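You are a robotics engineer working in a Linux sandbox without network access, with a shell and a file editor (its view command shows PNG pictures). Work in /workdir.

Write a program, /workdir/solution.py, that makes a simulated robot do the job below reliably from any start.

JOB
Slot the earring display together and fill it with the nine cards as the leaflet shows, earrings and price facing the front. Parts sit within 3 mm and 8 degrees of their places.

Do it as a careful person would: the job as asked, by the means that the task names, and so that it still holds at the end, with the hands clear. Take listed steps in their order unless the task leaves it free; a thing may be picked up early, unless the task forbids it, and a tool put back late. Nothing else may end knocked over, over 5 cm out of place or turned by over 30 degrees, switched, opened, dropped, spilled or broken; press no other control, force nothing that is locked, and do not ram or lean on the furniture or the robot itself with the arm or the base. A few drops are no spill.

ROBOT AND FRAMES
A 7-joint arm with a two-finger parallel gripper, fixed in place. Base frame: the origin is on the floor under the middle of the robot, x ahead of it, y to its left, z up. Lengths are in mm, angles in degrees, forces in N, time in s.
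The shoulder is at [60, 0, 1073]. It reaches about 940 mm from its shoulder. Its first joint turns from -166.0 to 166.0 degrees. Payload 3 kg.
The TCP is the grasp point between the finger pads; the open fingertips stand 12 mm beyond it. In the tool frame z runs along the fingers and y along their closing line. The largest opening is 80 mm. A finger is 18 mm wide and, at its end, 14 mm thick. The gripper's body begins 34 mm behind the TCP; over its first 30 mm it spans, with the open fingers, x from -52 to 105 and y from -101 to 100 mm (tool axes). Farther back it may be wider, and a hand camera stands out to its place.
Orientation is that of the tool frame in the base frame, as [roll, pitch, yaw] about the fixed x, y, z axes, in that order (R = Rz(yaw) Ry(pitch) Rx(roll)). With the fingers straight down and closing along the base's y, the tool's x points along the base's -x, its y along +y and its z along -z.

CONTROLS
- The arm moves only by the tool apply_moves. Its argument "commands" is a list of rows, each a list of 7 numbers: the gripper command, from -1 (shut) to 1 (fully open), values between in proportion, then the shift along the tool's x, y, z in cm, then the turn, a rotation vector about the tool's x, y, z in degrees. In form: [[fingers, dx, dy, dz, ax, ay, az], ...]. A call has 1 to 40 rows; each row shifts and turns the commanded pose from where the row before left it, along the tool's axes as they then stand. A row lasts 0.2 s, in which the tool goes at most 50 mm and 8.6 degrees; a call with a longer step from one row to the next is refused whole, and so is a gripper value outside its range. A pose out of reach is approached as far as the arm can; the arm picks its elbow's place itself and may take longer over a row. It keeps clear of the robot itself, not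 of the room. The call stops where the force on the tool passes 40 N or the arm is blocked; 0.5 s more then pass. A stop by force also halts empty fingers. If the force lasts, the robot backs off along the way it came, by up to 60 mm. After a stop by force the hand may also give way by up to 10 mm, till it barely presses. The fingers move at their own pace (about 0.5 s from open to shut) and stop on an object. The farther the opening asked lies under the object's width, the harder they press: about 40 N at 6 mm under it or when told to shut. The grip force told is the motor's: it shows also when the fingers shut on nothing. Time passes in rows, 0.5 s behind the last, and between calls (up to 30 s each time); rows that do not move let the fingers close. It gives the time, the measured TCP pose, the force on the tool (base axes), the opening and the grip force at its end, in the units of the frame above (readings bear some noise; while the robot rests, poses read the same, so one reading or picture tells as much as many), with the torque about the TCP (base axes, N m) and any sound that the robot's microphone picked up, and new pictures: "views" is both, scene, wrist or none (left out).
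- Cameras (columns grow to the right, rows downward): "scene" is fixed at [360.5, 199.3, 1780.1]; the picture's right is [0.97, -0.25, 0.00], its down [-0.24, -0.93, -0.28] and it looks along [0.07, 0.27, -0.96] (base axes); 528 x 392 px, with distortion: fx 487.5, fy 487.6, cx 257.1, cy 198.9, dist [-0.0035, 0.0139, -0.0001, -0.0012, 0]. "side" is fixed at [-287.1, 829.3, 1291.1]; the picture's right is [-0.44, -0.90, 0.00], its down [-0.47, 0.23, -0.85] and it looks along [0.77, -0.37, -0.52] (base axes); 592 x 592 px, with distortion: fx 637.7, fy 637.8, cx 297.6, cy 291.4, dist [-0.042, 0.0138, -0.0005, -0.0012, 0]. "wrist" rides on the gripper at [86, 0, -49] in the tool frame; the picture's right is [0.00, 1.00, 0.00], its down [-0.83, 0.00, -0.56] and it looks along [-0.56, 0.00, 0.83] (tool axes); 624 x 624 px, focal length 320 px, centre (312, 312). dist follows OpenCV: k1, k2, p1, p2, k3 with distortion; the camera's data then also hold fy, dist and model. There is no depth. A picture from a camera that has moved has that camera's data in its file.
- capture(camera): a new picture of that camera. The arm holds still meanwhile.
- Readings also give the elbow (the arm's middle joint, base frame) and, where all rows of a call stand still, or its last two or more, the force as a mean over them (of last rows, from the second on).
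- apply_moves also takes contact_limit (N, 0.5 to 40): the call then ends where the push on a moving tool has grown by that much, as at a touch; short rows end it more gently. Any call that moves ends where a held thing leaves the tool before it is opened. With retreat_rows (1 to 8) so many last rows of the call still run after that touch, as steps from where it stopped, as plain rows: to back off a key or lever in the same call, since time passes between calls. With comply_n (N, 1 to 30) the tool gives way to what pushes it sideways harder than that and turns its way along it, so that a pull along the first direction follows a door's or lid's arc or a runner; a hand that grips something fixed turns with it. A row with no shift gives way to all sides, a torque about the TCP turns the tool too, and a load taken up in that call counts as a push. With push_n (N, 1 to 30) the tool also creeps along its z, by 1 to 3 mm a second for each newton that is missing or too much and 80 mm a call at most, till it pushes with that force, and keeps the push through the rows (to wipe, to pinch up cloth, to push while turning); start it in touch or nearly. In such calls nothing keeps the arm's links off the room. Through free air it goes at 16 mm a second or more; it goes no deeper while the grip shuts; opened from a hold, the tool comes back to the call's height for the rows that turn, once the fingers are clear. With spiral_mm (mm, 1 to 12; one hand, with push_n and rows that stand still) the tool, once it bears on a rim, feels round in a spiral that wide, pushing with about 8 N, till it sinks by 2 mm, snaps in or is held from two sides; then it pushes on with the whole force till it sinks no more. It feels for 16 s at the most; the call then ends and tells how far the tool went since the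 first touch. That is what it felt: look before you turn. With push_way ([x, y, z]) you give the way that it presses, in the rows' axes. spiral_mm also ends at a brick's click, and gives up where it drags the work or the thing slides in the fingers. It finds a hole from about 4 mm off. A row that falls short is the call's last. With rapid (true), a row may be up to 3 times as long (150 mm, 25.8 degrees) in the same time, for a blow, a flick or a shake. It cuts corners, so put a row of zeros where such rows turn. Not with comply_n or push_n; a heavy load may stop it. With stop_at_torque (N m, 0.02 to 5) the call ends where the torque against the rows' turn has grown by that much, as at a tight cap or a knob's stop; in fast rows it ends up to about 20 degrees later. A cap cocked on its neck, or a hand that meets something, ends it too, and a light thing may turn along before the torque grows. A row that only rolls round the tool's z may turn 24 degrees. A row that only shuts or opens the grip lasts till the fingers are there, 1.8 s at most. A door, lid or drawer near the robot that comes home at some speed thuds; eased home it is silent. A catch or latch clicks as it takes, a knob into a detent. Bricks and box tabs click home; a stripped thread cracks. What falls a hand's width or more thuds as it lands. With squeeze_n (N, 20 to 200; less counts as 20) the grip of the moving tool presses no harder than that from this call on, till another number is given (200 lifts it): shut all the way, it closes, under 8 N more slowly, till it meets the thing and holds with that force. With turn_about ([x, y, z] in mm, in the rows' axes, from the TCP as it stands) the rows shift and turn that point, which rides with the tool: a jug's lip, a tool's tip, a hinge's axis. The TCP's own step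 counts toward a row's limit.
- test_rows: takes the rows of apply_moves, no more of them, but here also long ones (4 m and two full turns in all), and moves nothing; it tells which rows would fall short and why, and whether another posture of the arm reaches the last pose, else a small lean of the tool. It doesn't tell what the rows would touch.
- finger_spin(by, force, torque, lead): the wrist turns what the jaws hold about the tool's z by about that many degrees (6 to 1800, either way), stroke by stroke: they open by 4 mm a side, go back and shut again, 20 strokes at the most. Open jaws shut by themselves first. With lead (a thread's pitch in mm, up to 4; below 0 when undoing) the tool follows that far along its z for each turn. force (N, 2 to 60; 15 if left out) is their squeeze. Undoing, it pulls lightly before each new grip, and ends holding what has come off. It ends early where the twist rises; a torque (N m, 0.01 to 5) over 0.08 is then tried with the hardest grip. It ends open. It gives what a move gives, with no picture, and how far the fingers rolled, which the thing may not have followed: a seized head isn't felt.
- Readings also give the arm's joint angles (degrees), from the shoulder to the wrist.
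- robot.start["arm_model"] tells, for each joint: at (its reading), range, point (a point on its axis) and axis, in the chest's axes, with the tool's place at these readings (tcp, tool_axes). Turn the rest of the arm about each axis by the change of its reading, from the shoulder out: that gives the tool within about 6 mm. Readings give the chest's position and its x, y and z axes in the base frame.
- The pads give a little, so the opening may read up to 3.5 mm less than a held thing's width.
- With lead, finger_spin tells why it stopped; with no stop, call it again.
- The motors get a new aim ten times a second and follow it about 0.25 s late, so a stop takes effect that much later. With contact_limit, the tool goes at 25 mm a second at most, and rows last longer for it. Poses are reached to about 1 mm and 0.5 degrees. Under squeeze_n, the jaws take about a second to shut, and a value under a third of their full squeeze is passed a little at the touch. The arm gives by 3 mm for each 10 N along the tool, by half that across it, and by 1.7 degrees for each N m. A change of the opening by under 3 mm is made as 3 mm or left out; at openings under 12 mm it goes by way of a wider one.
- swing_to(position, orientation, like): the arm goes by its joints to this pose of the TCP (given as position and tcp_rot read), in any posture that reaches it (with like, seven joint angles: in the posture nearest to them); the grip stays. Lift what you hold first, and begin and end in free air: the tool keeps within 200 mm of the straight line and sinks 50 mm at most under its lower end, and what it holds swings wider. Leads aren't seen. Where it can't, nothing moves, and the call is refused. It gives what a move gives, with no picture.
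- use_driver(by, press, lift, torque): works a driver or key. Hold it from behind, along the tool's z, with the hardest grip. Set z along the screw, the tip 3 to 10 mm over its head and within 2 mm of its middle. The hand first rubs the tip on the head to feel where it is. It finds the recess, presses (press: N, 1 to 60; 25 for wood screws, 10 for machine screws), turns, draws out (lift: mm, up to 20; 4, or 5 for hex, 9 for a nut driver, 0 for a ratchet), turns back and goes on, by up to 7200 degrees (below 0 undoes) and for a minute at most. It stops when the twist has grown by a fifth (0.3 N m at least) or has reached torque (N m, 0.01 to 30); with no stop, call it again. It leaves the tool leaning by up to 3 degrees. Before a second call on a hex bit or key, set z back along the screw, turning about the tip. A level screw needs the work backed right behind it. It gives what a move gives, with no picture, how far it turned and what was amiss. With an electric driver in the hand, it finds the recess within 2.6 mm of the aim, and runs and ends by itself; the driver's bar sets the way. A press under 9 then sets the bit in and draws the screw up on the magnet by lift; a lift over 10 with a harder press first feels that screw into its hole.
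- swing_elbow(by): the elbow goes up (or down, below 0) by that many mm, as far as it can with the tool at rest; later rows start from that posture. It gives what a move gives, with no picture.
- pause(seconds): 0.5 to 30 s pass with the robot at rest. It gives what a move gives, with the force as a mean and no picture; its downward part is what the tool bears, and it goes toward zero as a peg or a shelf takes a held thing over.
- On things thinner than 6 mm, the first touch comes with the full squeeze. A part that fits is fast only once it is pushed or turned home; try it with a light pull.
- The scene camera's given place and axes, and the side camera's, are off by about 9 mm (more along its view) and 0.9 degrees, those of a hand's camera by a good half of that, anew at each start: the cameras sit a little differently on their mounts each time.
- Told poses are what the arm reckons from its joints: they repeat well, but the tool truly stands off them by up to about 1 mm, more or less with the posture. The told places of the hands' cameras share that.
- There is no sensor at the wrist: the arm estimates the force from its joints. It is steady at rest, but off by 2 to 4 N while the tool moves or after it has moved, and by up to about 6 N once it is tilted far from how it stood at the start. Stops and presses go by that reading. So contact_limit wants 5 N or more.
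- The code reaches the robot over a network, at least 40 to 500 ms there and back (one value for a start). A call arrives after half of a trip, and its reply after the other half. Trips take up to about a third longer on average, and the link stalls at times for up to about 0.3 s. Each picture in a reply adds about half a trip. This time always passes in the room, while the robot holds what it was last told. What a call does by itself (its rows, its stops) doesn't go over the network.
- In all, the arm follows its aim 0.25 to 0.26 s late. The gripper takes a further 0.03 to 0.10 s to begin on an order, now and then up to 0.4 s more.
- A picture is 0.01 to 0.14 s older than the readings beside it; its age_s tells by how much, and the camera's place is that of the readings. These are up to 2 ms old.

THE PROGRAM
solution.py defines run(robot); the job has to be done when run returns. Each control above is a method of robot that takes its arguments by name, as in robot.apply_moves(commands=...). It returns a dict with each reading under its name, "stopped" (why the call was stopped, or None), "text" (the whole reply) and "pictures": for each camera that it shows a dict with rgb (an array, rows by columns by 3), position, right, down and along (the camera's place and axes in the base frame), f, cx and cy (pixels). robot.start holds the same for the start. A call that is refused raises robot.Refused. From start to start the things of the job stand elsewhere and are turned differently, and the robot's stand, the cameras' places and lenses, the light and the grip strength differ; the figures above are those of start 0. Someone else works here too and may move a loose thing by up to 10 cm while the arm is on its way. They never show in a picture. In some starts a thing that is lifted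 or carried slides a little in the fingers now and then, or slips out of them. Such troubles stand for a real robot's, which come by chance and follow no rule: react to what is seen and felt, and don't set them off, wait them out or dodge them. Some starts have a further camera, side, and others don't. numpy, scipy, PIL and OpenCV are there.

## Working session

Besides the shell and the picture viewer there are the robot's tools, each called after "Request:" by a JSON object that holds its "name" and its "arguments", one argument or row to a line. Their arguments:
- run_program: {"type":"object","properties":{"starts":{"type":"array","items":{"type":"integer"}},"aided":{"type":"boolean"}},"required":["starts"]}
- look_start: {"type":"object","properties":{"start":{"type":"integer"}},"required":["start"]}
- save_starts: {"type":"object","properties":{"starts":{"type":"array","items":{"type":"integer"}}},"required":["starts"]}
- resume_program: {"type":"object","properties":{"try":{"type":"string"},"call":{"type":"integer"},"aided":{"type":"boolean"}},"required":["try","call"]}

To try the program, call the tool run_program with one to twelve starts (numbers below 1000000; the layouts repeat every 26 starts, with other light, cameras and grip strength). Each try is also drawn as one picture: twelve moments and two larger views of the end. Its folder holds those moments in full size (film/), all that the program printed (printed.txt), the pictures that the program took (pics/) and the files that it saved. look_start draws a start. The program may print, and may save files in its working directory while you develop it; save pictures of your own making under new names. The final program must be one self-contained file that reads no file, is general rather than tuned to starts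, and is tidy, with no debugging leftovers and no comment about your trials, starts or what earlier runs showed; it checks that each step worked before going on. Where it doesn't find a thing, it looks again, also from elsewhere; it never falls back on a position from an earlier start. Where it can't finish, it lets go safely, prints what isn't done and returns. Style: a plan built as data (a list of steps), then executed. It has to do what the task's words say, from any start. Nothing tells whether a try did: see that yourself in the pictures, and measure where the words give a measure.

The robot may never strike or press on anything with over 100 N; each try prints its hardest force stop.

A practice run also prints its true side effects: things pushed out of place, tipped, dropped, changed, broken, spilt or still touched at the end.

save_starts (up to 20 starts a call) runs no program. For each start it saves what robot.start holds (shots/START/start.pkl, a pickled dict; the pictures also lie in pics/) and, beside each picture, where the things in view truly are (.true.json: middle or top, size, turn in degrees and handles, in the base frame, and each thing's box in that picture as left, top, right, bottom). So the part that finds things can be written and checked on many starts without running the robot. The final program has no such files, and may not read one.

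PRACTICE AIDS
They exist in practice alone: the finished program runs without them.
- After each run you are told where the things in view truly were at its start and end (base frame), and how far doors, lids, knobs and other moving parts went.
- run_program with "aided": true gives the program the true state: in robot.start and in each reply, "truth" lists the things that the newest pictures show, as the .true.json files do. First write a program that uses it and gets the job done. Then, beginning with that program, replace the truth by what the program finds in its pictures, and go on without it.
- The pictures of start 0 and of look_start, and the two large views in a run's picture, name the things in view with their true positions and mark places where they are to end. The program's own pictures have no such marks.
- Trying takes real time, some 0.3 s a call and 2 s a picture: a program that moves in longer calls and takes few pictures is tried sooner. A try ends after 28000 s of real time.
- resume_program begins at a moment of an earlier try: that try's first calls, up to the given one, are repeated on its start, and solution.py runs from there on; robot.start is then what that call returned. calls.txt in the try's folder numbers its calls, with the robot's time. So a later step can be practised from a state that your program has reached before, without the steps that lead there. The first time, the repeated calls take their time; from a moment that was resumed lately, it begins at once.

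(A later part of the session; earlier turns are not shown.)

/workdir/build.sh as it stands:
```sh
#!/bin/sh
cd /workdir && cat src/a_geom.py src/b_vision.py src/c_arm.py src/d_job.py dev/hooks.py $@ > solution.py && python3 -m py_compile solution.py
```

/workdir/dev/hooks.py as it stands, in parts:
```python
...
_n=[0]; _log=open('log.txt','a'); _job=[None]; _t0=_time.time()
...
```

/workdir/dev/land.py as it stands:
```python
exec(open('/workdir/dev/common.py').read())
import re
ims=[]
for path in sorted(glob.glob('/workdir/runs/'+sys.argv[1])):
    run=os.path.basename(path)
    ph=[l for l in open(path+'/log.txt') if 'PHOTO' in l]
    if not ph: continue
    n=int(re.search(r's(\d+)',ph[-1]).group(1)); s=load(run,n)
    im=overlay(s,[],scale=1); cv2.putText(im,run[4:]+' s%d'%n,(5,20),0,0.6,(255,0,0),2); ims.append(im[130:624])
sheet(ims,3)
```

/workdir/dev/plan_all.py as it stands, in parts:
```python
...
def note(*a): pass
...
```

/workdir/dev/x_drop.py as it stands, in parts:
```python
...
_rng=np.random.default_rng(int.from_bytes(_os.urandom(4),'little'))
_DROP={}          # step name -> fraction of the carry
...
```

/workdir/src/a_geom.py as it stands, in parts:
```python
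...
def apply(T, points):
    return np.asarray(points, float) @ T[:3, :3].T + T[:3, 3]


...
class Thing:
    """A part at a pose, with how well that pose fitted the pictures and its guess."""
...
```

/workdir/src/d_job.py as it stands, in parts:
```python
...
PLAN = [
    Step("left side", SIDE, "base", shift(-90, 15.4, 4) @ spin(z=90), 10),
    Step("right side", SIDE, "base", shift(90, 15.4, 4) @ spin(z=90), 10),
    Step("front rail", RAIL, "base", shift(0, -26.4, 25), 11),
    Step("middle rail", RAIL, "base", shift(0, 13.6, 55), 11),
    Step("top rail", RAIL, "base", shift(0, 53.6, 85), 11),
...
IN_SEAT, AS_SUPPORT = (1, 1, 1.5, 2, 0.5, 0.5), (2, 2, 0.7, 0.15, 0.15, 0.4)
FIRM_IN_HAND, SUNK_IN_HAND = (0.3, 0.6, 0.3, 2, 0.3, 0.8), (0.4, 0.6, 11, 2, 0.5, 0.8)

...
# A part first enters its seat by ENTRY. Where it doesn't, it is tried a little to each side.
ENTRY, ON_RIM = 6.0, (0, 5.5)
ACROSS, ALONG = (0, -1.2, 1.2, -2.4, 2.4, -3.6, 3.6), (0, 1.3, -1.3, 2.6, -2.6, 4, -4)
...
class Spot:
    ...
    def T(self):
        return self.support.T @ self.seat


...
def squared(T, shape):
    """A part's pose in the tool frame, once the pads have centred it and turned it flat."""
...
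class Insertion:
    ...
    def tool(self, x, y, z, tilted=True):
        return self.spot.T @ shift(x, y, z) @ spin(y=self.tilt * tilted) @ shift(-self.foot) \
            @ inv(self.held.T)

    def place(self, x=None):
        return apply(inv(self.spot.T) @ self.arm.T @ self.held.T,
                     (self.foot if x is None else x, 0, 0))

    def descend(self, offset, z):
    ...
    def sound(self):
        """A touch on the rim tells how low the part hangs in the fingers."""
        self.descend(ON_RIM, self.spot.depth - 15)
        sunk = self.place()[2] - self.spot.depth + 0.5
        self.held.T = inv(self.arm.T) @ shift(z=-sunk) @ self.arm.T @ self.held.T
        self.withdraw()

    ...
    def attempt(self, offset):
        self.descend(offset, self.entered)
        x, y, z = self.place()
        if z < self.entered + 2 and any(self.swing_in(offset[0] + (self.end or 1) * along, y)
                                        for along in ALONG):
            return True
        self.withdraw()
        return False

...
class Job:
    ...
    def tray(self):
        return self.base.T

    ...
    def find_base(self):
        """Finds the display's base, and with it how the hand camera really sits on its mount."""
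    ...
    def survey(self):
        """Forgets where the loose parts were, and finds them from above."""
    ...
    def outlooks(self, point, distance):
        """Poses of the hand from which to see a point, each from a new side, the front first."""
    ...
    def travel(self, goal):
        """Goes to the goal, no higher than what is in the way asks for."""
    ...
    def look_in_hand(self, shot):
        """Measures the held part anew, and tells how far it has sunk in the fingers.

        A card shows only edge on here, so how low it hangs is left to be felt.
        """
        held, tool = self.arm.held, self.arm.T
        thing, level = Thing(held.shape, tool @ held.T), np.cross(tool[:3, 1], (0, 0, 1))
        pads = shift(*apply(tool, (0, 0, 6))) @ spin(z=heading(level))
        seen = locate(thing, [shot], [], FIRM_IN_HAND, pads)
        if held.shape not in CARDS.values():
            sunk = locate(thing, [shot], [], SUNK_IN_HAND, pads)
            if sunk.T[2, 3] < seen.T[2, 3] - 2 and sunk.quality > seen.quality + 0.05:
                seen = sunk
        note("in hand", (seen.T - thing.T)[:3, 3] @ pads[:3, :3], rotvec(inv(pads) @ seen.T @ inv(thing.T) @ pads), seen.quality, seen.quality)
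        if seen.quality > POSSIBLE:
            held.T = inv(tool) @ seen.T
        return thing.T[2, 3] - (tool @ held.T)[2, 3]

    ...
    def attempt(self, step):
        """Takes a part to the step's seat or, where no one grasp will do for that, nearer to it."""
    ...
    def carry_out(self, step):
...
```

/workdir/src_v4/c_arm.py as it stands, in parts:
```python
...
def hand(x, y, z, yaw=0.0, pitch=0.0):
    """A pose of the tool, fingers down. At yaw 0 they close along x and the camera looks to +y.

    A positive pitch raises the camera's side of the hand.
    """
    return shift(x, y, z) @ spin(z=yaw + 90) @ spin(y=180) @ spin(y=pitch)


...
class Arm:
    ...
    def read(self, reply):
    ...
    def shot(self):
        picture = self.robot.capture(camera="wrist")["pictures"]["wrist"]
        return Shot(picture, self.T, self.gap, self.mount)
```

View /workdir/v1.png

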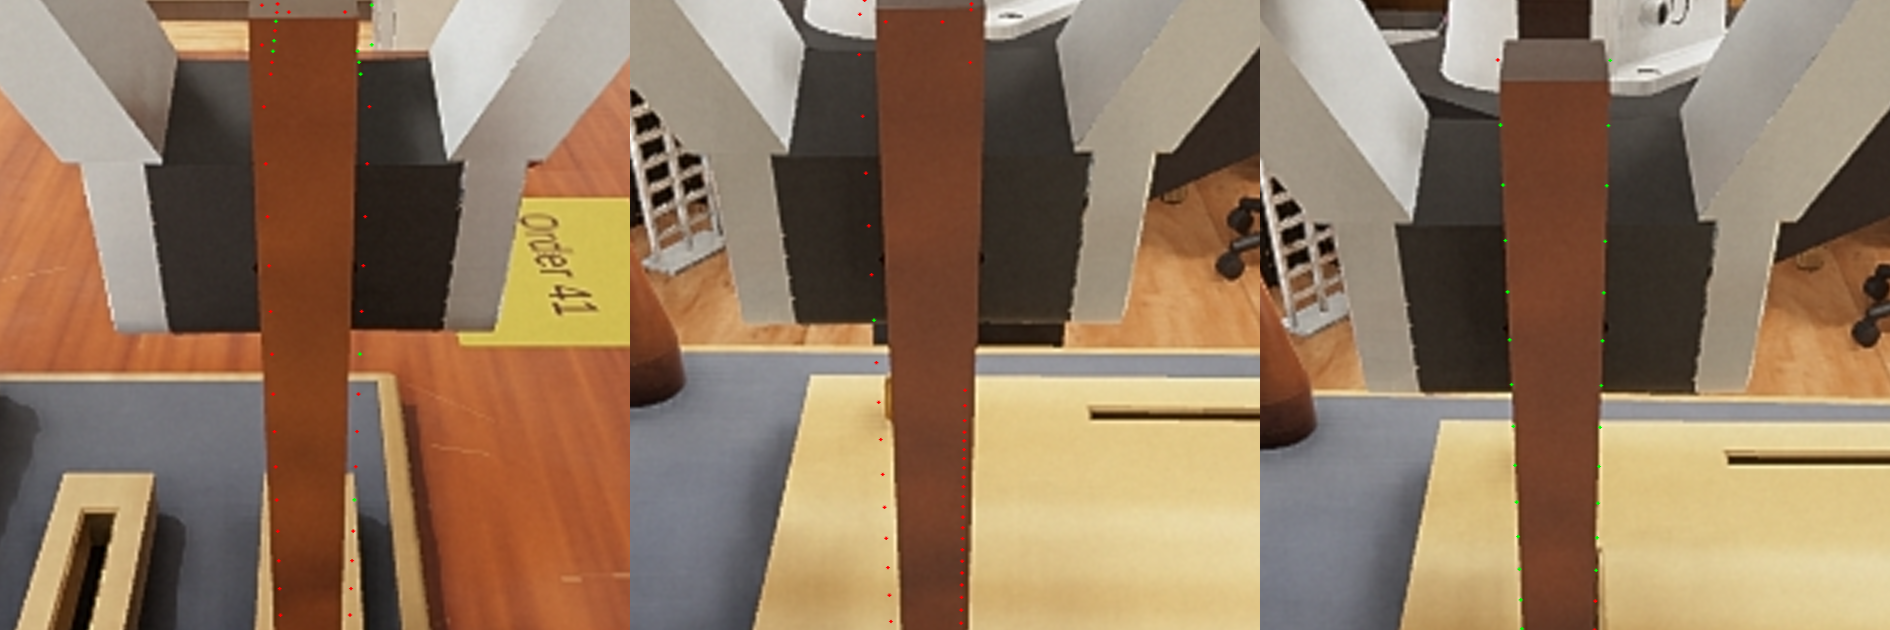

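```bash
cd /workdir && python3 - <<'EOF'
p='src/d_job.py'; s=open(p).read()
s=s.replace("FIRM_IN_HAND, SUNK_IN_HAND = (0.3, 0.6, 0.3, 2, 0.3, 0.8), (0.4, 0.6, 11, 2, 0.5, 0.8)","FIRM_IN_HAND, SUNK_IN_HAND = (0.3, 0.6, 0.3, 2, 0.3, 0.25), (0.4, 0.6, 11, 2, 0.5, 0.25)")
s=s.replace("""        thing, level = Thing(held.shape, tool @ held.T), np.cross(tool[:3, 1], (0, 0, 1))
""","""        thing = Thing(held.shape, tool @ squared(held.T, held.shape))
        level = np.cross(tool[:3, 1], (0, 0, 1))
""")
s=s.replace("ENTRY, ON_RIM = 6.0, (0, 5.5)","ENTRY = 6.0")
s=s.replace("""        self.descend(ON_RIM, self.spot.depth - 15)
        sunk = self.place()[2] - self.spot.depth + 0.5
""","""        shape = self.held.shape
        self.descend((0, 5.5 + shape.width / 2 * bool(shape.foot)), self.spot.depth - 15)
        sunk = max(self.place()[2] - self.spot.depth + 0.5, -1.5)
""")
s=s.replace("if z < self.entered + 2 and any","if z < self.entered + 2.5 and any")
open(p,'w').write(s)
EOF
cat > dev/x_stats.py <<'EOF'

def run(robot):
    job=Job(robot); job.find_base(); job.survey(); arm=job.arm
    kind=_rng.choice(['rails','rails','sides'])
    if kind=='rails': k=_rng.integers(3); idx=[2+k,3+k][:3-k]+[5,6,7]; skip=[4]*(k==0)
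    if kind=='sides': idx=[[0,1],[1]][_rng.integers(2)]+[7]; skip=[2,3,4,5,6]
    for i in idx: _DROP[PLAN[i].name]=_rng.uniform(0.15,1)
    for i,step in enumerate(PLAN[:8]):
        if i in skip: continue
        note('==',step.name)
        try:
            if i not in idx: job.carry_out(step); continue
            for _ in range(3): job.attempt(step)
        except Mishap as why:
            note('MISHAP',why)
            if arm.held: break
            p=apply(inv(job.tray),arm.T[:3,3]); arm.opening=40; n=_n[0]
            try:
                for view in islice(job.outlooks(apply(job.tray,(p[0],p[1],10)),180),4): job.travel(view); arm.shot()
            except Mishap as why: note('MISHAP',why)
            note('VIEWS',step.shape.name,'|',n+1,_n[0],p)
    job.travel(job.tray@hand(-40,-50,250,0,10)); arm.shot(); note('PHOTO')
EOF
./build.sh dev/x_drop.py dev/x_stats.py && echo ok
```

```text
ok
```

Request:
{"name": "run_program", "arguments": {
  "starts": [31,32,33,34,30,0,1,35,43]
}}

```text
start 31: the program ran to its end; ended at 235 s after 86 calls; force stops 0; side effects: none; picture: runs/021_start31/film.png
truly, at the start (base frame, mm): stepped side middle [395.0, 614.0, 805.0], turned -135.0 degrees; stepped side middle [426.0, 646.0, 805.0], turned -135.0 degrees; slotted rail middle [298.0, 513.0, 769.0], turned -44.0 degrees; pink display card middle [689.0, 237.0, 795.0], turned -45.0 degrees; teal display card middle [742.0, 183.0, 795.0], turned -45.0 degrees; black display card middle [795.0, 130.0, 795.0], turned -45.0 degrees; slotted rail middle [330.0, 544.0, 769.0], turned -46.0 degrees; teal display card middle [777.0, 219.0, 795.0], turned -45.0 degrees; black display card middle [831.0, 165.0, 795.0], turned -45.0 degrees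; pink display card middle [724.0, 272.0, 795.0], turned -45.0 degrees; slotted rail middle [361.0, 576.0, 769.0], turned -45.0 degrees; black display card middle [866.0, 201.0, 795.0], turned -45.0 degrees; pink display card middle [759.0, 308.0, 795.0], turned -45.0 degrees; teal display card middle [813.0, 254.0, 795.0], turned -45.0 degrees; price plaque middle [709.0, 151.0, 776.0], turned -45.0 degrees; ring cone middle [550.0, 212.0, 784.0], turned 28.0 degrees
truly, at the end (base frame, mm): stepped side middle [491.0, 470.0, 776.0], turned -48.0 degrees; stepped side middle [643.0, 315.0, 776.0], turned 137.0 degrees; slotted rail middle [298.0, 513.0, 769.0], turned -44.0 degrees; pink display card middle [688.0, 237.0, 795.0], turned -45.0 degrees; teal display card middle [742.0, 183.0, 795.0], turned -45.0 degrees; black display card middle [795.0, 130.0, 795.0], turned -45.0 degrees; slotted rail middle [330.0, 544.0, 769.0], turned -46.0 degrees; teal display card middle [777.0, 219.0, 795.0], turned -45.0 degrees; black display card middle [831.0, 165.0, 795.0], turned -45.0 degrees; pink display card middle [724.0, 272.0, 795.0], turned -45.0 degrees; slotted rail middle [361.0, 576.0, 769.0], turned -45.0 degrees; black display card middle [866.0, 200.0, 795.0], turned -45.0 degrees; pink display card middle [759.0, 307.0, 795.0], turned -45.0 degrees; teal display card middle [813.0, 254.0, 795.0], turned -45.0 degrees; price plaque middle [617.0, 230.0, 774.0], turned -61.0 degrees; ring cone middle [550.0, 212.0, 784.0], turned 28.0 degrees

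start 32: the program crashed; ended at 43 s after 16 calls; force stops 0; side effects: none; picture: runs/021_start32/film.png
truly, at the start (base frame, mm): stepped side middle [394.0, 685.0, 805.0], turned -135.0 degrees; stepped side middle [426.0, 716.0, 805.0], turned -135.0 degrees; slotted rail middle [298.0, 583.0, 769.0], turned -44.0 degrees; pink display card middle [688.0, 308.0, 795.0], turned -45.0 degrees; teal display card middle [742.0, 254.0, 795.0], turned -45.0 degrees; black display card middle [795.0, 201.0, 795.0], turned -45.0 degrees; slotted rail middle [329.0, 615.0, 769.0], turned -46.0 degrees; teal display card middle [777.0, 290.0, 795.0], turned -45.0 degrees; black display card middle [831.0, 236.0, 795.0], turned -45.0 degrees; pink display card middle [724.0, 343.0, 795.0], turned -45.0 degrees; slotted rail middle [361.0, 647.0, 769.0], turned -45.0 degrees; black display card middle [866.0, 271.0, 795.0], turned -45.0 degrees; pink display card middle [759.0, 378.0, 795.0], turned -45.0 degrees; teal display card middle [813.0, 325.0, 795.0], turned -45.0 degrees; price plaque middle [709.0, 221.0, 776.0], turned -45.0 degrees; ring cone middle [575.0, 268.0, 784.0], turned -144.0 degrees
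truly, at the end (base frame, mm): stepped side middle [394.0, 685.0, 805.0], turned -135.0 degrees; stepped side middle [426.0, 716.0, 805.0], turned -135.0 degrees; slotted rail middle [298.0, 583.0, 769.0], turned -44.0 degrees; pink display card middle [688.0, 308.0, 795.0], turned -45.0 degrees; teal display card middle [742.0, 254.0, 795.0], turned -45.0 degrees; black display card middle [795.0, 201.0, 795.0], turned -45.0 degrees; slotted rail middle [329.0, 615.0, 769.0], turned -46.0 degrees; teal display card middle [777.0, 290.0, 795.0], turned -45.0 degrees; black display card middle [831.0, 236.0, 795.0], turned -45.0 degrees; pink display card middle [724.0, 343.0, 795.0], turned -45.0 degrees; slotted rail middle [361.0, 647.0, 769.0], turned -45.0 degrees; black display card middle [866.0, 271.0, 795.0], turned -45.0 degrees; pink display card middle [759.0, 378.0, 795.0], turned -45.0 degrees; teal display card middle [813.0, 325.0, 795.0], turned -45.0 degrees; price plaque middle [709.0, 221.0, 776.0], turned -45.0 degrees; ring cone middle [575.0, 268.0, 784.0], turned -144.0 degrees
Traceback (most recent call last):
  File "solution.py", line 1535, in run
    if kind=='rails': k=_rng.integers(3); idx=[2+k,3+k][:3-k]+[5,6,7]; skip=[4]*(k==0)
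                                                                            ~~~^^~~~~~
TypeError: can't multiply sequence by non-int of type 'numpy.bool'

start 33: the program crashed; ended at 44 s after 17 calls; force stops 0; side effects: none; picture: runs/021_start33/film.png
truly, at the start (base frame, mm): stepped side middle [253.0, 755.0, 805.0], turned -135.0 degrees; stepped side middle [285.0, 787.0, 805.0], turned -135.0 degrees; slotted rail middle [156.0, 654.0, 769.0], turned -44.0 degrees; pink display card middle [547.0, 378.0, 795.0], turned -45.0 degrees; teal display card middle [601.0, 325.0, 795.0], turned -45.0 degrees; black display card middle [654.0, 271.0, 795.0], turned -45.0 degrees; slotted rail middle [188.0, 686.0, 769.0], turned -46.0 degrees; teal display card middle [636.0, 360.0, 795.0], turned -45.0 degrees; black display card middle [689.0, 307.0, 795.0], turned -45.0 degrees; pink display card middle [582.0, 414.0, 795.0], turned -45.0 degrees; slotted rail middle [220.0, 718.0, 769.0], turned -45.0 degrees; black display card middle [725.0, 342.0, 795.0], turned -45.0 degrees; pink display card middle [618.0, 449.0, 795.0], turned -45.0 degrees; teal display card middle [671.0, 395.0, 795.0], turned -45.0 degrees; price plaque middle [568.0, 292.0, 776.0], turned -45.0 degrees; ring cone middle [463.0, 327.0, 784.0], turned -86.0 degrees
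truly, at the end (base frame, mm): stepped side middle [253.0, 755.0, 805.0], turned -135.0 degrees; stepped side middle [285.0, 787.0, 805.0], turned -135.0 degrees; slotted rail middle [156.0, 654.0, 769.0], turned -44.0 degrees; pink display card middle [547.0, 378.0, 795.0], turned -45.0 degrees; teal display card middle [601.0, 325.0, 795.0], turned -45.0 degrees; black display card middle [654.0, 271.0, 795.0], turned -45.0 degrees; slotted rail middle [188.0, 686.0, 769.0], turned -46.0 degrees; teal display card middle [636.0, 360.0, 795.0], turned -45.0 degrees; black display card middle [689.0, 307.0, 795.0], turned -45.0 degrees; pink display card middle [582.0, 414.0, 795.0], turned -45.0 degrees; slotted rail middle [220.0, 718.0, 769.0], turned -45.0 degrees; black display card middle [725.0, 342.0, 795.0], turned -45.0 degrees; pink display card middle [618.0, 449.0, 795.0], turned -45.0 degrees; teal display card middle [671.0, 395.0, 795.0], turned -45.0 degrees; price plaque middle [568.0, 292.0, 776.0], turned -45.0 degrees; ring cone middle [463.0, 327.0, 784.0], turned -86.0 degrees
Traceback (most recent call last):
  File "solution.py", line 1535, in run
    if kind=='rails': k=_rng.integers(3); idx=[2+k,3+k][:3-k]+[5,6,7]; skip=[4]*(k==0)
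                                                                            ~~~^^~~~~~
TypeError: can't multiply sequence by non-int of type 'numpy.bool'

start 34: the program crashed; ended at 44 s after 16 calls; force stops 0; side effects: none; picture: runs/021_start34/film.png
truly, at the start (base frame, mm): stepped side middle [324.0, 685.0, 805.0], turned -135.0 degrees; stepped side middle [356.0, 716.0, 805.0], turned -135.0 degrees; slotted rail middle [164.0, 627.0, 769.0], turned -40.0 degrees; pink display card middle [618.0, 308.0, 795.0], turned -45.0 degrees; teal display card middle [671.0, 254.0, 795.0], turned -45.0 degrees; black display card middle [725.0, 201.0, 795.0], turned -45.0 degrees; slotted rail middle [259.0, 615.0, 769.0], turned -46.0 degrees; teal display card middle [707.0, 290.0, 795.0], turned -45.0 degrees; black display card middle [760.0, 236.0, 795.0], turned -45.0 degrees; pink display card middle [653.0, 343.0, 795.0], turned -45.0 degrees; slotted rail middle [290.0, 647.0, 769.0], turned -45.0 degrees; black display card middle [795.0, 271.0, 795.0], turned -45.0 degrees; pink display card middle [688.0, 378.0, 795.0], turned -45.0 degrees; teal display card middle [742.0, 325.0, 795.0], turned -45.0 degrees; price plaque middle [638.0, 221.0, 776.0], turned -45.0 degrees; ring cone middle [527.0, 257.0, 784.0], turned 22.0 degrees
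truly, at the end (base frame, mm): stepped side middle [324.0, 685.0, 805.0], turned -135.0 degrees; stepped side middle [356.0, 716.0, 805.0], turned -135.0 degrees; slotted rail middle [164.0, 627.0, 769.0], turned -40.0 degrees; pink display card middle [618.0, 308.0, 795.0], turned -45.0 degrees; teal display card middle [671.0, 254.0, 795.0], turned -45.0 degrees; black display card middle [725.0, 201.0, 795.0], turned -45.0 degrees; slotted rail middle [259.0, 615.0, 769.0], turned -46.0 degrees; teal display card middle [707.0, 290.0, 795.0], turned -45.0 degrees; black display card middle [760.0, 236.0, 795.0], turned -45.0 degrees; pink display card middle [653.0, 343.0, 795.0], turned -45.0 degrees; slotted rail middle [290.0, 647.0, 769.0], turned -45.0 degrees; black display card middle [795.0, 271.0, 795.0], turned -45.0 degrees; pink display card middle [688.0, 378.0, 795.0], turned -45.0 degrees; teal display card middle [742.0, 325.0, 795.0], turned -45.0 degrees; price plaque middle [638.0, 221.0, 776.0], turned -45.0 degrees; ring cone middle [527.0, 257.0, 784.0], turned 22.0 degrees
Traceback (most recent call last):
  File "solution.py", line 1535, in run
    if kind=='rails': k=_rng.integers(3); idx=[2+k,3+k][:3-k]+[5,6,7]; skip=[4]*(k==0)
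                                                                            ~~~^^~~~~~
TypeError: can't multiply sequence by non-int of type 'numpy.bool'

start 30: the program ran to its end; ended at 203 s after 90 calls; force stops 0; side effects: none; picture: runs/021_start30/film.png
truly, at the start (base frame, mm): stepped side middle [359.0, 649.0, 805.0], turned -135.0 degrees; stepped side middle [391.0, 681.0, 805.0], turned -135.0 degrees; slotted rail middle [262.0, 548.0, 769.0], turned -44.0 degrees; pink display card middle [653.0, 272.0, 795.0], turned -45.0 degrees; teal display card middle [707.0, 219.0, 795.0], turned -45.0 degrees; black display card middle [760.0, 165.0, 795.0], turned -45.0 degrees; slotted rail middle [294.0, 580.0, 769.0], turned -46.0 degrees; teal display card middle [742.0, 254.0, 795.0], turned -45.0 degrees; black display card middle [795.0, 201.0, 795.0], turned -45.0 degrees; pink display card middle [689.0, 308.0, 795.0], turned -45.0 degrees; slotted rail middle [326.0, 612.0, 769.0], turned -45.0 degrees; black display card middle [831.0, 236.0, 795.0], turned -45.0 degrees; pink display card middle [724.0, 343.0, 795.0], turned -45.0 degrees; teal display card middle [777.0, 289.0, 795.0], turned -45.0 degrees; price plaque middle [674.0, 186.0, 776.0], turned -45.0 degrees; ring cone middle [593.0, 180.0, 784.0], turned 168.0 degrees
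truly, at the end (base frame, mm): stepped side middle [466.0, 494.0, 809.0], turned -45.0 degrees; stepped side middle [593.0, 367.0, 809.0], turned -45.0 degrees; slotted rail middle [262.0, 548.0, 769.0], turned -44.0 degrees; pink display card middle [653.0, 272.0, 795.0], turned -45.0 degrees; teal display card middle [706.0, 218.0, 795.0], turned -45.0 degrees; black display card middle [760.0, 165.0, 795.0], turned -45.0 degrees; slotted rail middle [294.0, 580.0, 769.0], turned -46.0 degrees; teal display card middle [742.0, 254.0, 795.0], turned -45.0 degrees; black display card middle [795.0, 200.0, 795.0], turned -45.0 degrees; pink display card middle [688.0, 307.0, 795.0], turned -45.0 degrees; slotted rail middle [326.0, 612.0, 769.0], turned -45.0 degrees; black display card middle [830.0, 236.0, 795.0], turned -45.0 degrees; pink display card middle [723.0, 343.0, 795.0], turned -45.0 degrees; teal display card middle [777.0, 289.0, 795.0], turned -45.0 degrees; price plaque middle [502.0, 345.0, 775.0], turned -55.0 degrees; ring cone middle [593.0, 180.0, 784.0], turned 168.0 degrees

start 0: the program ran to its end; ended at 193 s after 90 calls; force stops 0; side effects: none; picture: runs/021_start0/film.png
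truly, at the start (base frame, mm): stepped side middle [289.0, 720.0, 805.0], turned -135.0 degrees; stepped side middle [320.0, 752.0, 805.0], turned -135.0 degrees; slotted rail middle [192.0, 619.0, 769.0], turned -44.0 degrees; pink display card middle [582.0, 343.0, 795.0], turned -45.0 degrees; teal display card middle [636.0, 289.0, 795.0], turned -45.0 degrees; black display card middle [689.0, 236.0, 795.0], turned -45.0 degrees; slotted rail middle [223.0, 651.0, 769.0], turned -46.0 degrees; teal display card middle [671.0, 325.0, 795.0], turned -45.0 degrees; black display card middle [725.0, 271.0, 795.0], turned -45.0 degrees; pink display card middle [618.0, 378.0, 795.0], turned -45.0 degrees; slotted rail middle [255.0, 682.0, 769.0], turned -45.0 degrees; black display card middle [760.0, 307.0, 795.0], turned -45.0 degrees; pink display card middle [653.0, 414.0, 795.0], turned -45.0 degrees; teal display card middle [707.0, 360.0, 795.0], turned -45.0 degrees; price plaque middle [603.0, 257.0, 776.0], turned -45.0 degrees; ring cone middle [448.0, 322.0, 784.0], turned 126.0 degrees
truly, at the end (base frame, mm): stepped side middle [395.0, 565.0, 809.0], turned -45.0 degrees; stepped side middle [360.0, 688.0, 805.0], turned -125.0 degrees; slotted rail middle [192.0, 619.0, 769.0], turned -44.0 degrees; pink display card middle [582.0, 343.0, 795.0], turned -45.0 degrees; teal display card middle [636.0, 289.0, 795.0], turned -45.0 degrees; black display card middle [689.0, 236.0, 795.0], turned -45.0 degrees; slotted rail middle [223.0, 651.0, 769.0], turned -46.0 degrees; teal display card middle [671.0, 324.0, 795.0], turned -45.0 degrees; black display card middle [724.0, 271.0, 795.0], turned -45.0 degrees; pink display card middle [617.0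, 378.0, 795.0], turned -45.0 degrees; slotted rail middle [255.0, 682.0, 769.0], turned -45.0 degrees; black display card middle [760.0, 306.0, 795.0], turned -45.0 degrees; pink display card middle [653.0, 413.0, 795.0], turned -45.0 degrees; teal display card middle [706.0, 360.0, 795.0], turned -45.0 degrees; price plaque middle [484.0, 368.0, 790.0], turned -46.0 degrees; ring cone middle [448.0, 322.0, 784.0], turned 126.0 degrees

start 1: the program crashed; ended at 44 s after 17 calls; force stops 0; side effects: none; picture: runs/021_start1/film.png
truly, at the start (base frame, mm): stepped side middle [253.0, 755.0, 805.0], turned -135.0 degrees; stepped side middle [285.0, 787.0, 805.0], turned -135.0 degrees; slotted rail middle [156.0, 654.0, 769.0], turned -44.0 degrees; pink display card middle [547.0, 378.0, 795.0], turned -45.0 degrees; teal display card middle [600.0, 325.0, 795.0], turned -45.0 degrees; black display card middle [654.0, 271.0, 795.0], turned -45.0 degrees; slotted rail middle [188.0, 686.0, 769.0], turned -46.0 degrees; teal display card middle [636.0, 360.0, 795.0], turned -45.0 degrees; black display card middle [689.0, 307.0, 795.0], turned -45.0 degrees; pink display card middle [582.0, 414.0, 795.0], turned -45.0 degrees; slotted rail middle [220.0, 718.0, 769.0], turned -45.0 degrees; black display card middle [725.0, 342.0, 795.0], turned -45.0 degrees; pink display card middle [618.0, 449.0, 795.0], turned -45.0 degrees; teal display card middle [671.0, 396.0, 795.0], turned -45.0 degrees; price plaque middle [568.0, 292.0, 776.0], turned -45.0 degrees; ring cone middle [493.0, 288.0, 784.0], turned 140.0 degrees
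truly, at the end (base frame, mm): stepped side middle [253.0, 755.0, 805.0], turned -135.0 degrees; stepped side middle [285.0, 787.0, 805.0], turned -135.0 degrees; slotted rail middle [156.0, 654.0, 769.0], turned -44.0 degrees; pink display card middle [547.0, 378.0, 795.0], turned -45.0 degrees; teal display card middle [600.0, 325.0, 795.0], turned -45.0 degrees; black display card middle [654.0, 271.0, 795.0], turned -45.0 degrees; slotted rail middle [188.0, 686.0, 769.0], turned -46.0 degrees; teal display card middle [636.0, 360.0, 795.0], turned -45.0 degrees; black display card middle [689.0, 307.0, 795.0], turned -45.0 degrees; pink display card middle [582.0, 414.0, 795.0], turned -45.0 degrees; slotted rail middle [220.0, 718.0, 769.0], turned -45.0 degrees; black display card middle [725.0, 342.0, 795.0], turned -45.0 degrees; pink display card middle [618.0, 449.0, 795.0], turned -45.0 degrees; teal display card middle [671.0, 396.0, 795.0], turned -45.0 degrees; price plaque middle [568.0, 292.0, 776.0], turned -45.0 degrees; ring cone middle [493.0, 288.0, 784.0], turned 140.0 degrees
Traceback (most recent call last):
  File "solution.py", line 1535, in run
    if kind=='rails': k=_rng.integers(3); idx=[2+k,3+k][:3-k]+[5,6,7]; skip=[4]*(k==0)
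                                                                            ~~~^^~~~~~
TypeError: can't multiply sequence by non-int of type 'numpy.bool'

start 35: the program crashed; ended at 50 s after 17 calls; force stops 0; side effects: none; picture: runs/021_start35/film.png
truly, at the start (base frame, mm): stepped side middle [289.0, 720.0, 805.0], turned -135.0 degrees; stepped side middle [320.0, 752.0, 805.0], turned -135.0 degrees; slotted rail middle [116.0, 673.0, 769.0], turned 125.0 degrees; pink display card middle [582.0, 343.0, 795.0], turned -45.0 degrees; teal display card middle [636.0, 289.0, 795.0], turned -45.0 degrees; black display card middle [689.0, 236.0, 795.0], turned -45.0 degrees; slotted rail middle [223.0, 651.0, 769.0], turned -46.0 degrees; teal display card middle [671.0, 325.0, 795.0], turned -45.0 degrees; black display card middle [725.0, 271.0, 795.0], turned -45.0 degrees; pink display card middle [618.0, 378.0, 795.0], turned -45.0 degrees; slotted rail middle [255.0, 682.0, 769.0], turned -45.0 degrees; black display card middle [760.0, 307.0, 795.0], turned -45.0 degrees; pink display card middle [653.0, 414.0, 795.0], turned -45.0 degrees; teal display card middle [707.0, 360.0, 795.0], turned -45.0 degrees; price plaque middle [603.0, 257.0, 776.0], turned -45.0 degrees; ring cone middle [553.0, 205.0, 784.0], turned 4.0 degrees
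truly, at the end (base frame, mm): stepped side middle [289.0, 720.0, 805.0], turned -135.0 degrees; stepped side middle [320.0, 752.0, 805.0], turned -135.0 degrees; slotted rail middle [116.0, 673.0, 769.0], turned 125.0 degrees; pink display card middle [582.0, 343.0, 795.0], turned -45.0 degrees; teal display card middle [636.0, 289.0, 795.0], turned -45.0 degrees; black display card middle [689.0, 236.0, 795.0], turned -45.0 degrees; slotted rail middle [223.0, 651.0, 769.0], turned -46.0 degrees; teal display card middle [671.0, 325.0, 795.0], turned -45.0 degrees; black display card middle [725.0, 271.0, 795.0], turned -45.0 degrees; pink display card middle [618.0, 378.0, 795.0], turned -45.0 degrees; slotted rail middle [255.0, 682.0, 769.0], turned -45.0 degrees; black display card middle [760.0, 307.0, 795.0], turned -45.0 degrees; pink display card middle [653.0, 414.0, 795.0], turned -45.0 degrees; teal display card middle [707.0, 360.0, 795.0], turned -45.0 degrees; price plaque middle [603.0, 257.0, 776.0], turned -45.0 degrees; ring cone middle [553.0, 205.0, 784.0], turned 4.0 degrees
Traceback (most recent call last):
  File "solution.py", line 1535, in run
    if kind=='rails': k=_rng.integers(3); idx=[2+k,3+k][:3-k]+[5,6,7]; skip=[4]*(k==0)
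                                                                            ~~~^^~~~~~
TypeError: can't multiply sequence by non-int of type 'numpy.bool'

start 43: the program ran to its end; ended at 213 s after 88 calls; force stops 0; side effects: none; picture: runs/021_start43/film.png
truly, at the start (base frame, mm): stepped side middle [289.0, 649.0, 805.0], turned -135.0 degrees; stepped side middle [320.0, 681.0, 805.0], turned -135.0 degrees; slotted rail middle [192.0, 548.0, 769.0], turned -44.0 degrees; pink display card middle [582.0, 272.0, 795.0], turned -45.0 degrees; teal display card middle [636.0, 219.0, 795.0], turned -45.0 degrees; black display card middle [689.0, 165.0, 795.0], turned -45.0 degrees; slotted rail middle [223.0, 580.0, 769.0], turned -46.0 degrees; teal display card middle [671.0, 254.0, 795.0], turned -45.0 degrees; black display card middle [725.0, 201.0, 795.0], turned -45.0 degrees; pink display card middle [618.0, 308.0, 795.0], turned -45.0 degrees; slotted rail middle [255.0, 612.0, 769.0], turned -45.0 degrees; black display card middle [760.0, 236.0, 795.0], turned -45.0 degrees; pink display card middle [653.0, 343.0, 795.0], turned -45.0 degrees; teal display card middle [707.0, 289.0, 795.0], turned -45.0 degrees; price plaque middle [603.0, 186.0, 776.0], turned -45.0 degrees; ring cone middle [398.0, 305.0, 784.0], turned -19.0 degrees
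truly, at the end (base frame, mm): stepped side middle [334.0, 564.0, 781.0], turned 31.0 degrees; stepped side middle [401.0, 490.0, 784.0], turned 175.0 degrees; slotted rail middle [192.0, 548.0, 769.0], turned -44.0 degrees; pink display card middle [582.0, 272.0, 795.0], turned -45.0 degrees; teal display card middle [636.0, 219.0, 795.0], turned -45.0 degrees; black display card middle [689.0, 165.0, 795.0], turned -45.0 degrees; slotted rail middle [223.0, 580.0, 769.0], turned -46.0 degrees; teal display card middle [671.0, 254.0, 795.0], turned -45.0 degrees; black display card middle [725.0, 200.0, 795.0], turned -45.0 degrees; pink display card middle [618.0, 307.0, 795.0], turned -45.0 degrees; slotted rail middle [255.0, 612.0, 769.0], turned -45.0 degrees; black display card middle [760.0, 236.0, 795.0], turned -45.0 degrees; pink display card middle [653.0, 343.0, 795.0], turned -45.0 degrees; teal display card middle [706.0, 289.0, 795.0], turned -45.0 degrees; price plaque middle [603.0, 186.0, 776.0], turned -45.0 degrees; ring cone middle [398.0, 305.0, 784.0], turned -19.0 degrees
```

```bash
cd /workdir && sed -i "s/kind=_rng.choice(\['rails','rails','sides'\])/kind='rails'/; s/k=_rng.integers(3)/k=int(_rng.integers(3))/" dev/x_stats.py && ./build.sh dev/x_drop.py dev/x_stats.py && python3 -c "
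for k in range(3): print([2+k,3+k][:3-k]+[5,6,7],[4]*(k==0))"
```

```text
[2, 3, 5, 6, 7] [4]
[3, 4, 5, 6, 7] []
[4, 5, 6, 7] []
```

Request:
{"name": "run_program", "arguments": {
  "starts": [32,33,34,1,0],
  "aided": true
}}

```text
start 32: the program ran to its end; ended at 432 s after 224 calls; force stops 0; side effects: ed cone0 on the floor; ed cone1 on the floor; picture: runs/022_start32/film.png
truly, at the start (base frame, mm): stepped side middle [394.0, 685.0, 805.0], turned -135.0 degrees; stepped side middle [426.0, 716.0, 805.0], turned -135.0 degrees; slotted rail middle [298.0, 583.0, 769.0], turned -44.0 degrees; pink display card middle [688.0, 308.0, 795.0], turned -45.0 degrees; teal display card middle [742.0, 254.0, 795.0], turned -45.0 degrees; black display card middle [795.0, 201.0, 795.0], turned -45.0 degrees; slotted rail middle [329.0, 615.0, 769.0], turned -46.0 degrees; teal display card middle [777.0, 290.0, 795.0], turned -45.0 degrees; black display card middle [831.0, 236.0, 795.0], turned -45.0 degrees; pink display card middle [724.0, 343.0, 795.0], turned -45.0 degrees; slotted rail middle [361.0, 647.0, 769.0], turned -45.0 degrees; black display card middle [866.0, 271.0, 795.0], turned -45.0 degrees; pink display card middle [759.0, 378.0, 795.0], turned -45.0 degrees; teal display card middle [813.0, 325.0, 795.0], turned -45.0 degrees; price plaque middle [709.0, 221.0, 776.0], turned -45.0 degrees; ring cone middle [575.0, 268.0, 784.0], turned -144.0 degrees
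truly, at the end (base frame, mm): stepped side middle [502.0, 529.0, 809.0], turned -45.0 degrees; stepped side middle [629.0, 402.0, 809.0], turned -45.0 degrees; slotted rail middle [535.0, 437.0, 794.0], turned -45.0 degrees; pink display card middle [688.0, 307.0, 795.0], turned -45.0 degrees; teal display card middle [741.0, 254.0, 795.0], turned -45.0 degrees; black display card middle [795.0, 200.0, 795.0], turned -45.0 degrees; slotted rail middle [564.0, 465.0, 824.0], turned -45.0 degrees; teal display card middle [777.0, 289.0, 795.0], turned -45.0 degrees; black display card middle [830.0, 235.0, 795.0], turned -45.0 degrees; pink display card middle [723.0, 342.0, 795.0], turned -45.0 degrees; slotted rail middle [427.0, 606.0, 811.0], turned -46.0 degrees; black display card middle [865.0, 271.0, 795.0], turned -45.0 degrees; pink display card middle [758.0, 378.0, 795.0], turned -45.0 degrees; teal display card middle [812.0, 324.0, 795.0], turned -45.0 degrees; price plaque middle [629.0, 336.0, 792.0], turned -68.0 degrees; ring cone middle [527.0, 336.0, 9.0], turned -153.0 degrees

start 33: the program ran to its end; ended at 420 s after 209 calls; force stops 0; side effects: ed cone1 on the floor; picture: runs/022_start33/film.png
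truly, at the start (base frame, mm): stepped side middle [253.0, 755.0, 805.0], turned -135.0 degrees; stepped side middle [285.0, 787.0, 805.0], turned -135.0 degrees; slotted rail middle [156.0, 654.0, 769.0], turned -44.0 degrees; pink display card middle [547.0, 378.0, 795.0], turned -45.0 degrees; teal display card middle [601.0, 325.0, 795.0], turned -45.0 degrees; black display card middle [654.0, 271.0, 795.0], turned -45.0 degrees; slotted rail middle [188.0, 686.0, 769.0], turned -46.0 degrees; teal display card middle [636.0, 360.0, 795.0], turned -45.0 degrees; black display card middle [689.0, 307.0, 795.0], turned -45.0 degrees; pink display card middle [582.0, 414.0, 795.0], turned -45.0 degrees; slotted rail middle [220.0, 718.0, 769.0], turned -45.0 degrees; black display card middle [725.0, 342.0, 795.0], turned -45.0 degrees; pink display card middle [618.0, 449.0, 795.0], turned -45.0 degrees; teal display card middle [671.0, 395.0, 795.0], turned -45.0 degrees; price plaque middle [568.0, 292.0, 776.0], turned -45.0 degrees; ring cone middle [463.0, 327.0, 784.0], turned -86.0 degrees
truly, at the end (base frame, mm): stepped side middle [360.0, 600.0, 809.0], turned -45.0 degrees; stepped side middle [488.0, 472.0, 809.0], turned -45.0 degrees; slotted rail middle [394.0, 506.0, 794.0], turned -45.0 degrees; pink display card middle [546.0, 378.0, 795.0], turned -45.0 degrees; teal display card middle [600.0, 324.0, 795.0], turned -45.0 degrees; black display card middle [653.0, 271.0, 795.0], turned -45.0 degrees; slotted rail middle [409.0, 546.0, 832.0], turned -45.0 degrees; teal display card middle [635.0, 360.0, 795.0], turned -45.0 degrees; black display card middle [689.0, 306.0, 795.0], turned -45.0 degrees; pink display card middle [582.0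, 413.0, 795.0], turned -45.0 degrees; slotted rail middle [452.0, 561.0, 856.0], turned -45.0 degrees; black display card middle [724.0, 341.0, 795.0], turned -45.0 degrees; pink display card middle [617.0, 448.0, 795.0], turned -45.0 degrees; teal display card middle [671.0, 395.0, 795.0], turned -45.0 degrees; price plaque middle [514.0, 314.0, 765.0], turned -45.0 degrees; ring cone middle [434.0, 364.0, 768.0], turned -162.0 degrees

start 34: the program ran to its end; ended at 450 s after 215 calls; force stops 0; side effects: none; picture: runs/022_start34/film.png
truly, at the start (base frame, mm): stepped side middle [324.0, 685.0, 805.0], turned -135.0 degrees; stepped side middle [356.0, 716.0, 805.0], turned -135.0 degrees; slotted rail middle [164.0, 627.0, 769.0], turned -40.0 degrees; pink display card middle [618.0, 308.0, 795.0], turned -45.0 degrees; teal display card middle [671.0, 254.0, 795.0], turned -45.0 degrees; black display card middle [725.0, 201.0, 795.0], turned -45.0 degrees; slotted rail middle [259.0, 615.0, 769.0], turned -46.0 degrees; teal display card middle [707.0, 290.0, 795.0], turned -45.0 degrees; black display card middle [760.0, 236.0, 795.0], turned -45.0 degrees; pink display card middle [653.0, 343.0, 795.0], turned -45.0 degrees; slotted rail middle [290.0, 647.0, 769.0], turned -45.0 degrees; black display card middle [795.0, 271.0, 795.0], turned -45.0 degrees; pink display card middle [688.0, 378.0, 795.0], turned -45.0 degrees; teal display card middle [742.0, 325.0, 795.0], turned -45.0 degrees; price plaque middle [638.0, 221.0, 776.0], turned -45.0 degrees; ring cone middle [527.0, 257.0, 784.0], turned 22.0 degrees
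truly, at the end (base frame, mm): stepped side middle [431.0, 530.0, 809.0], turned -45.0 degrees; stepped side middle [558.0, 403.0, 809.0], turned -45.0 degrees; slotted rail middle [465.0, 437.0, 794.0], turned -45.0 degrees; pink display card middle [617.0, 307.0, 795.0], turned -45.0 degrees; teal display card middle [671.0, 254.0, 795.0], turned -45.0 degrees; black display card middle [724.0, 200.0, 795.0], turned -45.0 degrees; slotted rail middle [260.0, 616.0, 769.0], turned -46.0 degrees; teal display card middle [706.0, 289.0, 795.0], turned -45.0 degrees; black display card middle [759.0, 235.0, 795.0], turned -45.0 degrees; pink display card middle [652.0, 342.0, 795.0], turned -45.0 degrees; slotted rail middle [290.0, 648.0, 769.0], turned -45.0 degrees; black display card middle [795.0, 271.0, 795.0], turned -45.0 degrees; pink display card middle [688.0, 378.0, 795.0], turned -45.0 degrees; teal display card middle [741.0, 324.0, 795.0], turned -45.0 degrees; price plaque middle [494.0, 305.0, 771.0], turned -12.0 degrees; ring cone middle [557.0, 248.0, 768.0], turned -95.0 degrees

start 1: the program ran to its end; ended at 416 s after 209 calls; force stops 0; side effects: none; picture: runs/022_start1/film.png
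truly, at the start (base frame, mm): stepped side middle [253.0, 755.0, 805.0], turned -135.0 degrees; stepped side middle [285.0, 787.0, 805.0], turned -135.0 degrees; slotted rail middle [156.0, 654.0, 769.0], turned -44.0 degrees; pink display card middle [547.0, 378.0, 795.0], turned -45.0 degrees; teal display card middle [600.0, 325.0, 795.0], turned -45.0 degrees; black display card middle [654.0, 271.0, 795.0], turned -45.0 degrees; slotted rail middle [188.0, 686.0, 769.0], turned -46.0 degrees; teal display card middle [636.0, 360.0, 795.0], turned -45.0 degrees; black display card middle [689.0, 307.0, 795.0], turned -45.0 degrees; pink display card middle [582.0, 414.0, 795.0], turned -45.0 degrees; slotted rail middle [220.0, 718.0, 769.0], turned -45.0 degrees; black display card middle [725.0, 342.0, 795.0], turned -45.0 degrees; pink display card middle [618.0, 449.0, 795.0], turned -45.0 degrees; teal display card middle [671.0, 396.0, 795.0], turned -45.0 degrees; price plaque middle [568.0, 292.0, 776.0], turned -45.0 degrees; ring cone middle [493.0, 288.0, 784.0], turned 140.0 degrees
truly, at the end (base frame, mm): stepped side middle [360.0, 600.0, 809.0], turned -45.0 degrees; stepped side middle [488.0, 473.0, 809.0], turned -45.0 degrees; slotted rail middle [395.0, 507.0, 794.0], turned -45.0 degrees; pink display card middle [546.0, 378.0, 795.0], turned -45.0 degrees; teal display card middle [600.0, 324.0, 795.0], turned -45.0 degrees; black display card middle [653.0, 271.0, 795.0], turned -45.0 degrees; slotted rail middle [193.0, 682.0, 769.0], turned -46.0 degrees; teal display card middle [635.0, 360.0, 795.0], turned -45.0 degrees; black display card middle [689.0, 306.0, 795.0], turned -45.0 degrees; pink display card middle [582.0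, 413.0, 795.0], turned -45.0 degrees; slotted rail middle [265.0, 687.0, 777.0], turned -47.0 degrees; black display card middle [724.0, 341.0, 795.0], turned -45.0 degrees; pink display card middle [617.0, 448.0, 795.0], turned -45.0 degrees; teal display card middle [671.0, 395.0, 795.0], turned -45.0 degrees; price plaque middle [429.0, 366.0, 768.0], turned -15.0 degrees; ring cone middle [375.0, 461.0, 782.0], turned 117.0 degrees

start 0: the program ran to its end; ended at 409 s after 208 calls; force stops 0; side effects: none; picture: runs/022_start0/film.png
truly, at the start (base frame, mm): stepped side middle [289.0, 720.0, 805.0], turned -135.0 degrees; stepped side middle [320.0, 752.0, 805.0], turned -135.0 degrees; slotted rail middle [192.0, 619.0, 769.0], turned -44.0 degrees; pink display card middle [582.0, 343.0, 795.0], turned -45.0 degrees; teal display card middle [636.0, 289.0, 795.0], turned -45.0 degrees; black display card middle [689.0, 236.0, 795.0], turned -45.0 degrees; slotted rail middle [223.0, 651.0, 769.0], turned -46.0 degrees; teal display card middle [671.0, 325.0, 795.0], turned -45.0 degrees; black display card middle [725.0, 271.0, 795.0], turned -45.0 degrees; pink display card middle [618.0, 378.0, 795.0], turned -45.0 degrees; slotted rail middle [255.0, 682.0, 769.0], turned -45.0 degrees; black display card middle [760.0, 307.0, 795.0], turned -45.0 degrees; pink display card middle [653.0, 414.0, 795.0], turned -45.0 degrees; teal display card middle [707.0, 360.0, 795.0], turned -45.0 degrees; price plaque middle [603.0, 257.0, 776.0], turned -45.0 degrees; ring cone middle [448.0, 322.0, 784.0], turned 126.0 degrees
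truly, at the end (base frame, mm): stepped side middle [395.0, 565.0, 809.0], turned -45.0 degrees; stepped side middle [522.0, 438.0, 809.0], turned -45.0 degrees; slotted rail middle [429.0, 472.0, 794.0], turned -45.0 degrees; pink display card middle [582.0, 342.0, 795.0], turned -45.0 degrees; teal display card middle [635.0, 290.0, 795.0], turned -45.0 degrees; black display card middle [693.0, 239.0, 795.0], turned -45.0 degrees; slotted rail middle [457.0, 501.0, 824.0], turned -45.0 degrees; teal display card middle [671.0, 324.0, 795.0], turned -45.0 degrees; black display card middle [724.0, 271.0, 795.0], turned -45.0 degrees; pink display card middle [617.0, 378.0, 795.0], turned -45.0 degrees; slotted rail middle [385.0, 571.0, 845.0], turned -47.0 degrees; black display card middle [759.0, 306.0, 795.0], turned -45.0 degrees; pink display card middle [653.0, 413.0, 795.0], turned -45.0 degrees; teal display card middle [706.0, 360.0, 795.0], turned -45.0 degrees; price plaque middle [405.0, 437.0, 785.0], turned -45.0 degrees; ring cone middle [417.0, 372.0, 784.0], turned 132.0 degrees
```

```bash
cd /workdir && sed -i 's/im\[130:624\]/im[100:470]/; s/cv2.putText(im,run\[4:\]+. s%d.%n,(5,20)/cv2.putText(im,run[4:]+" s%d"%n,(5,460)/' dev/land.py && python3 dev/land.py '02[12]_*'; grep -h "MISHAP" runs/02[12]_*/log.txt | grep -v "slipped out"
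```

```text
(no output)
```

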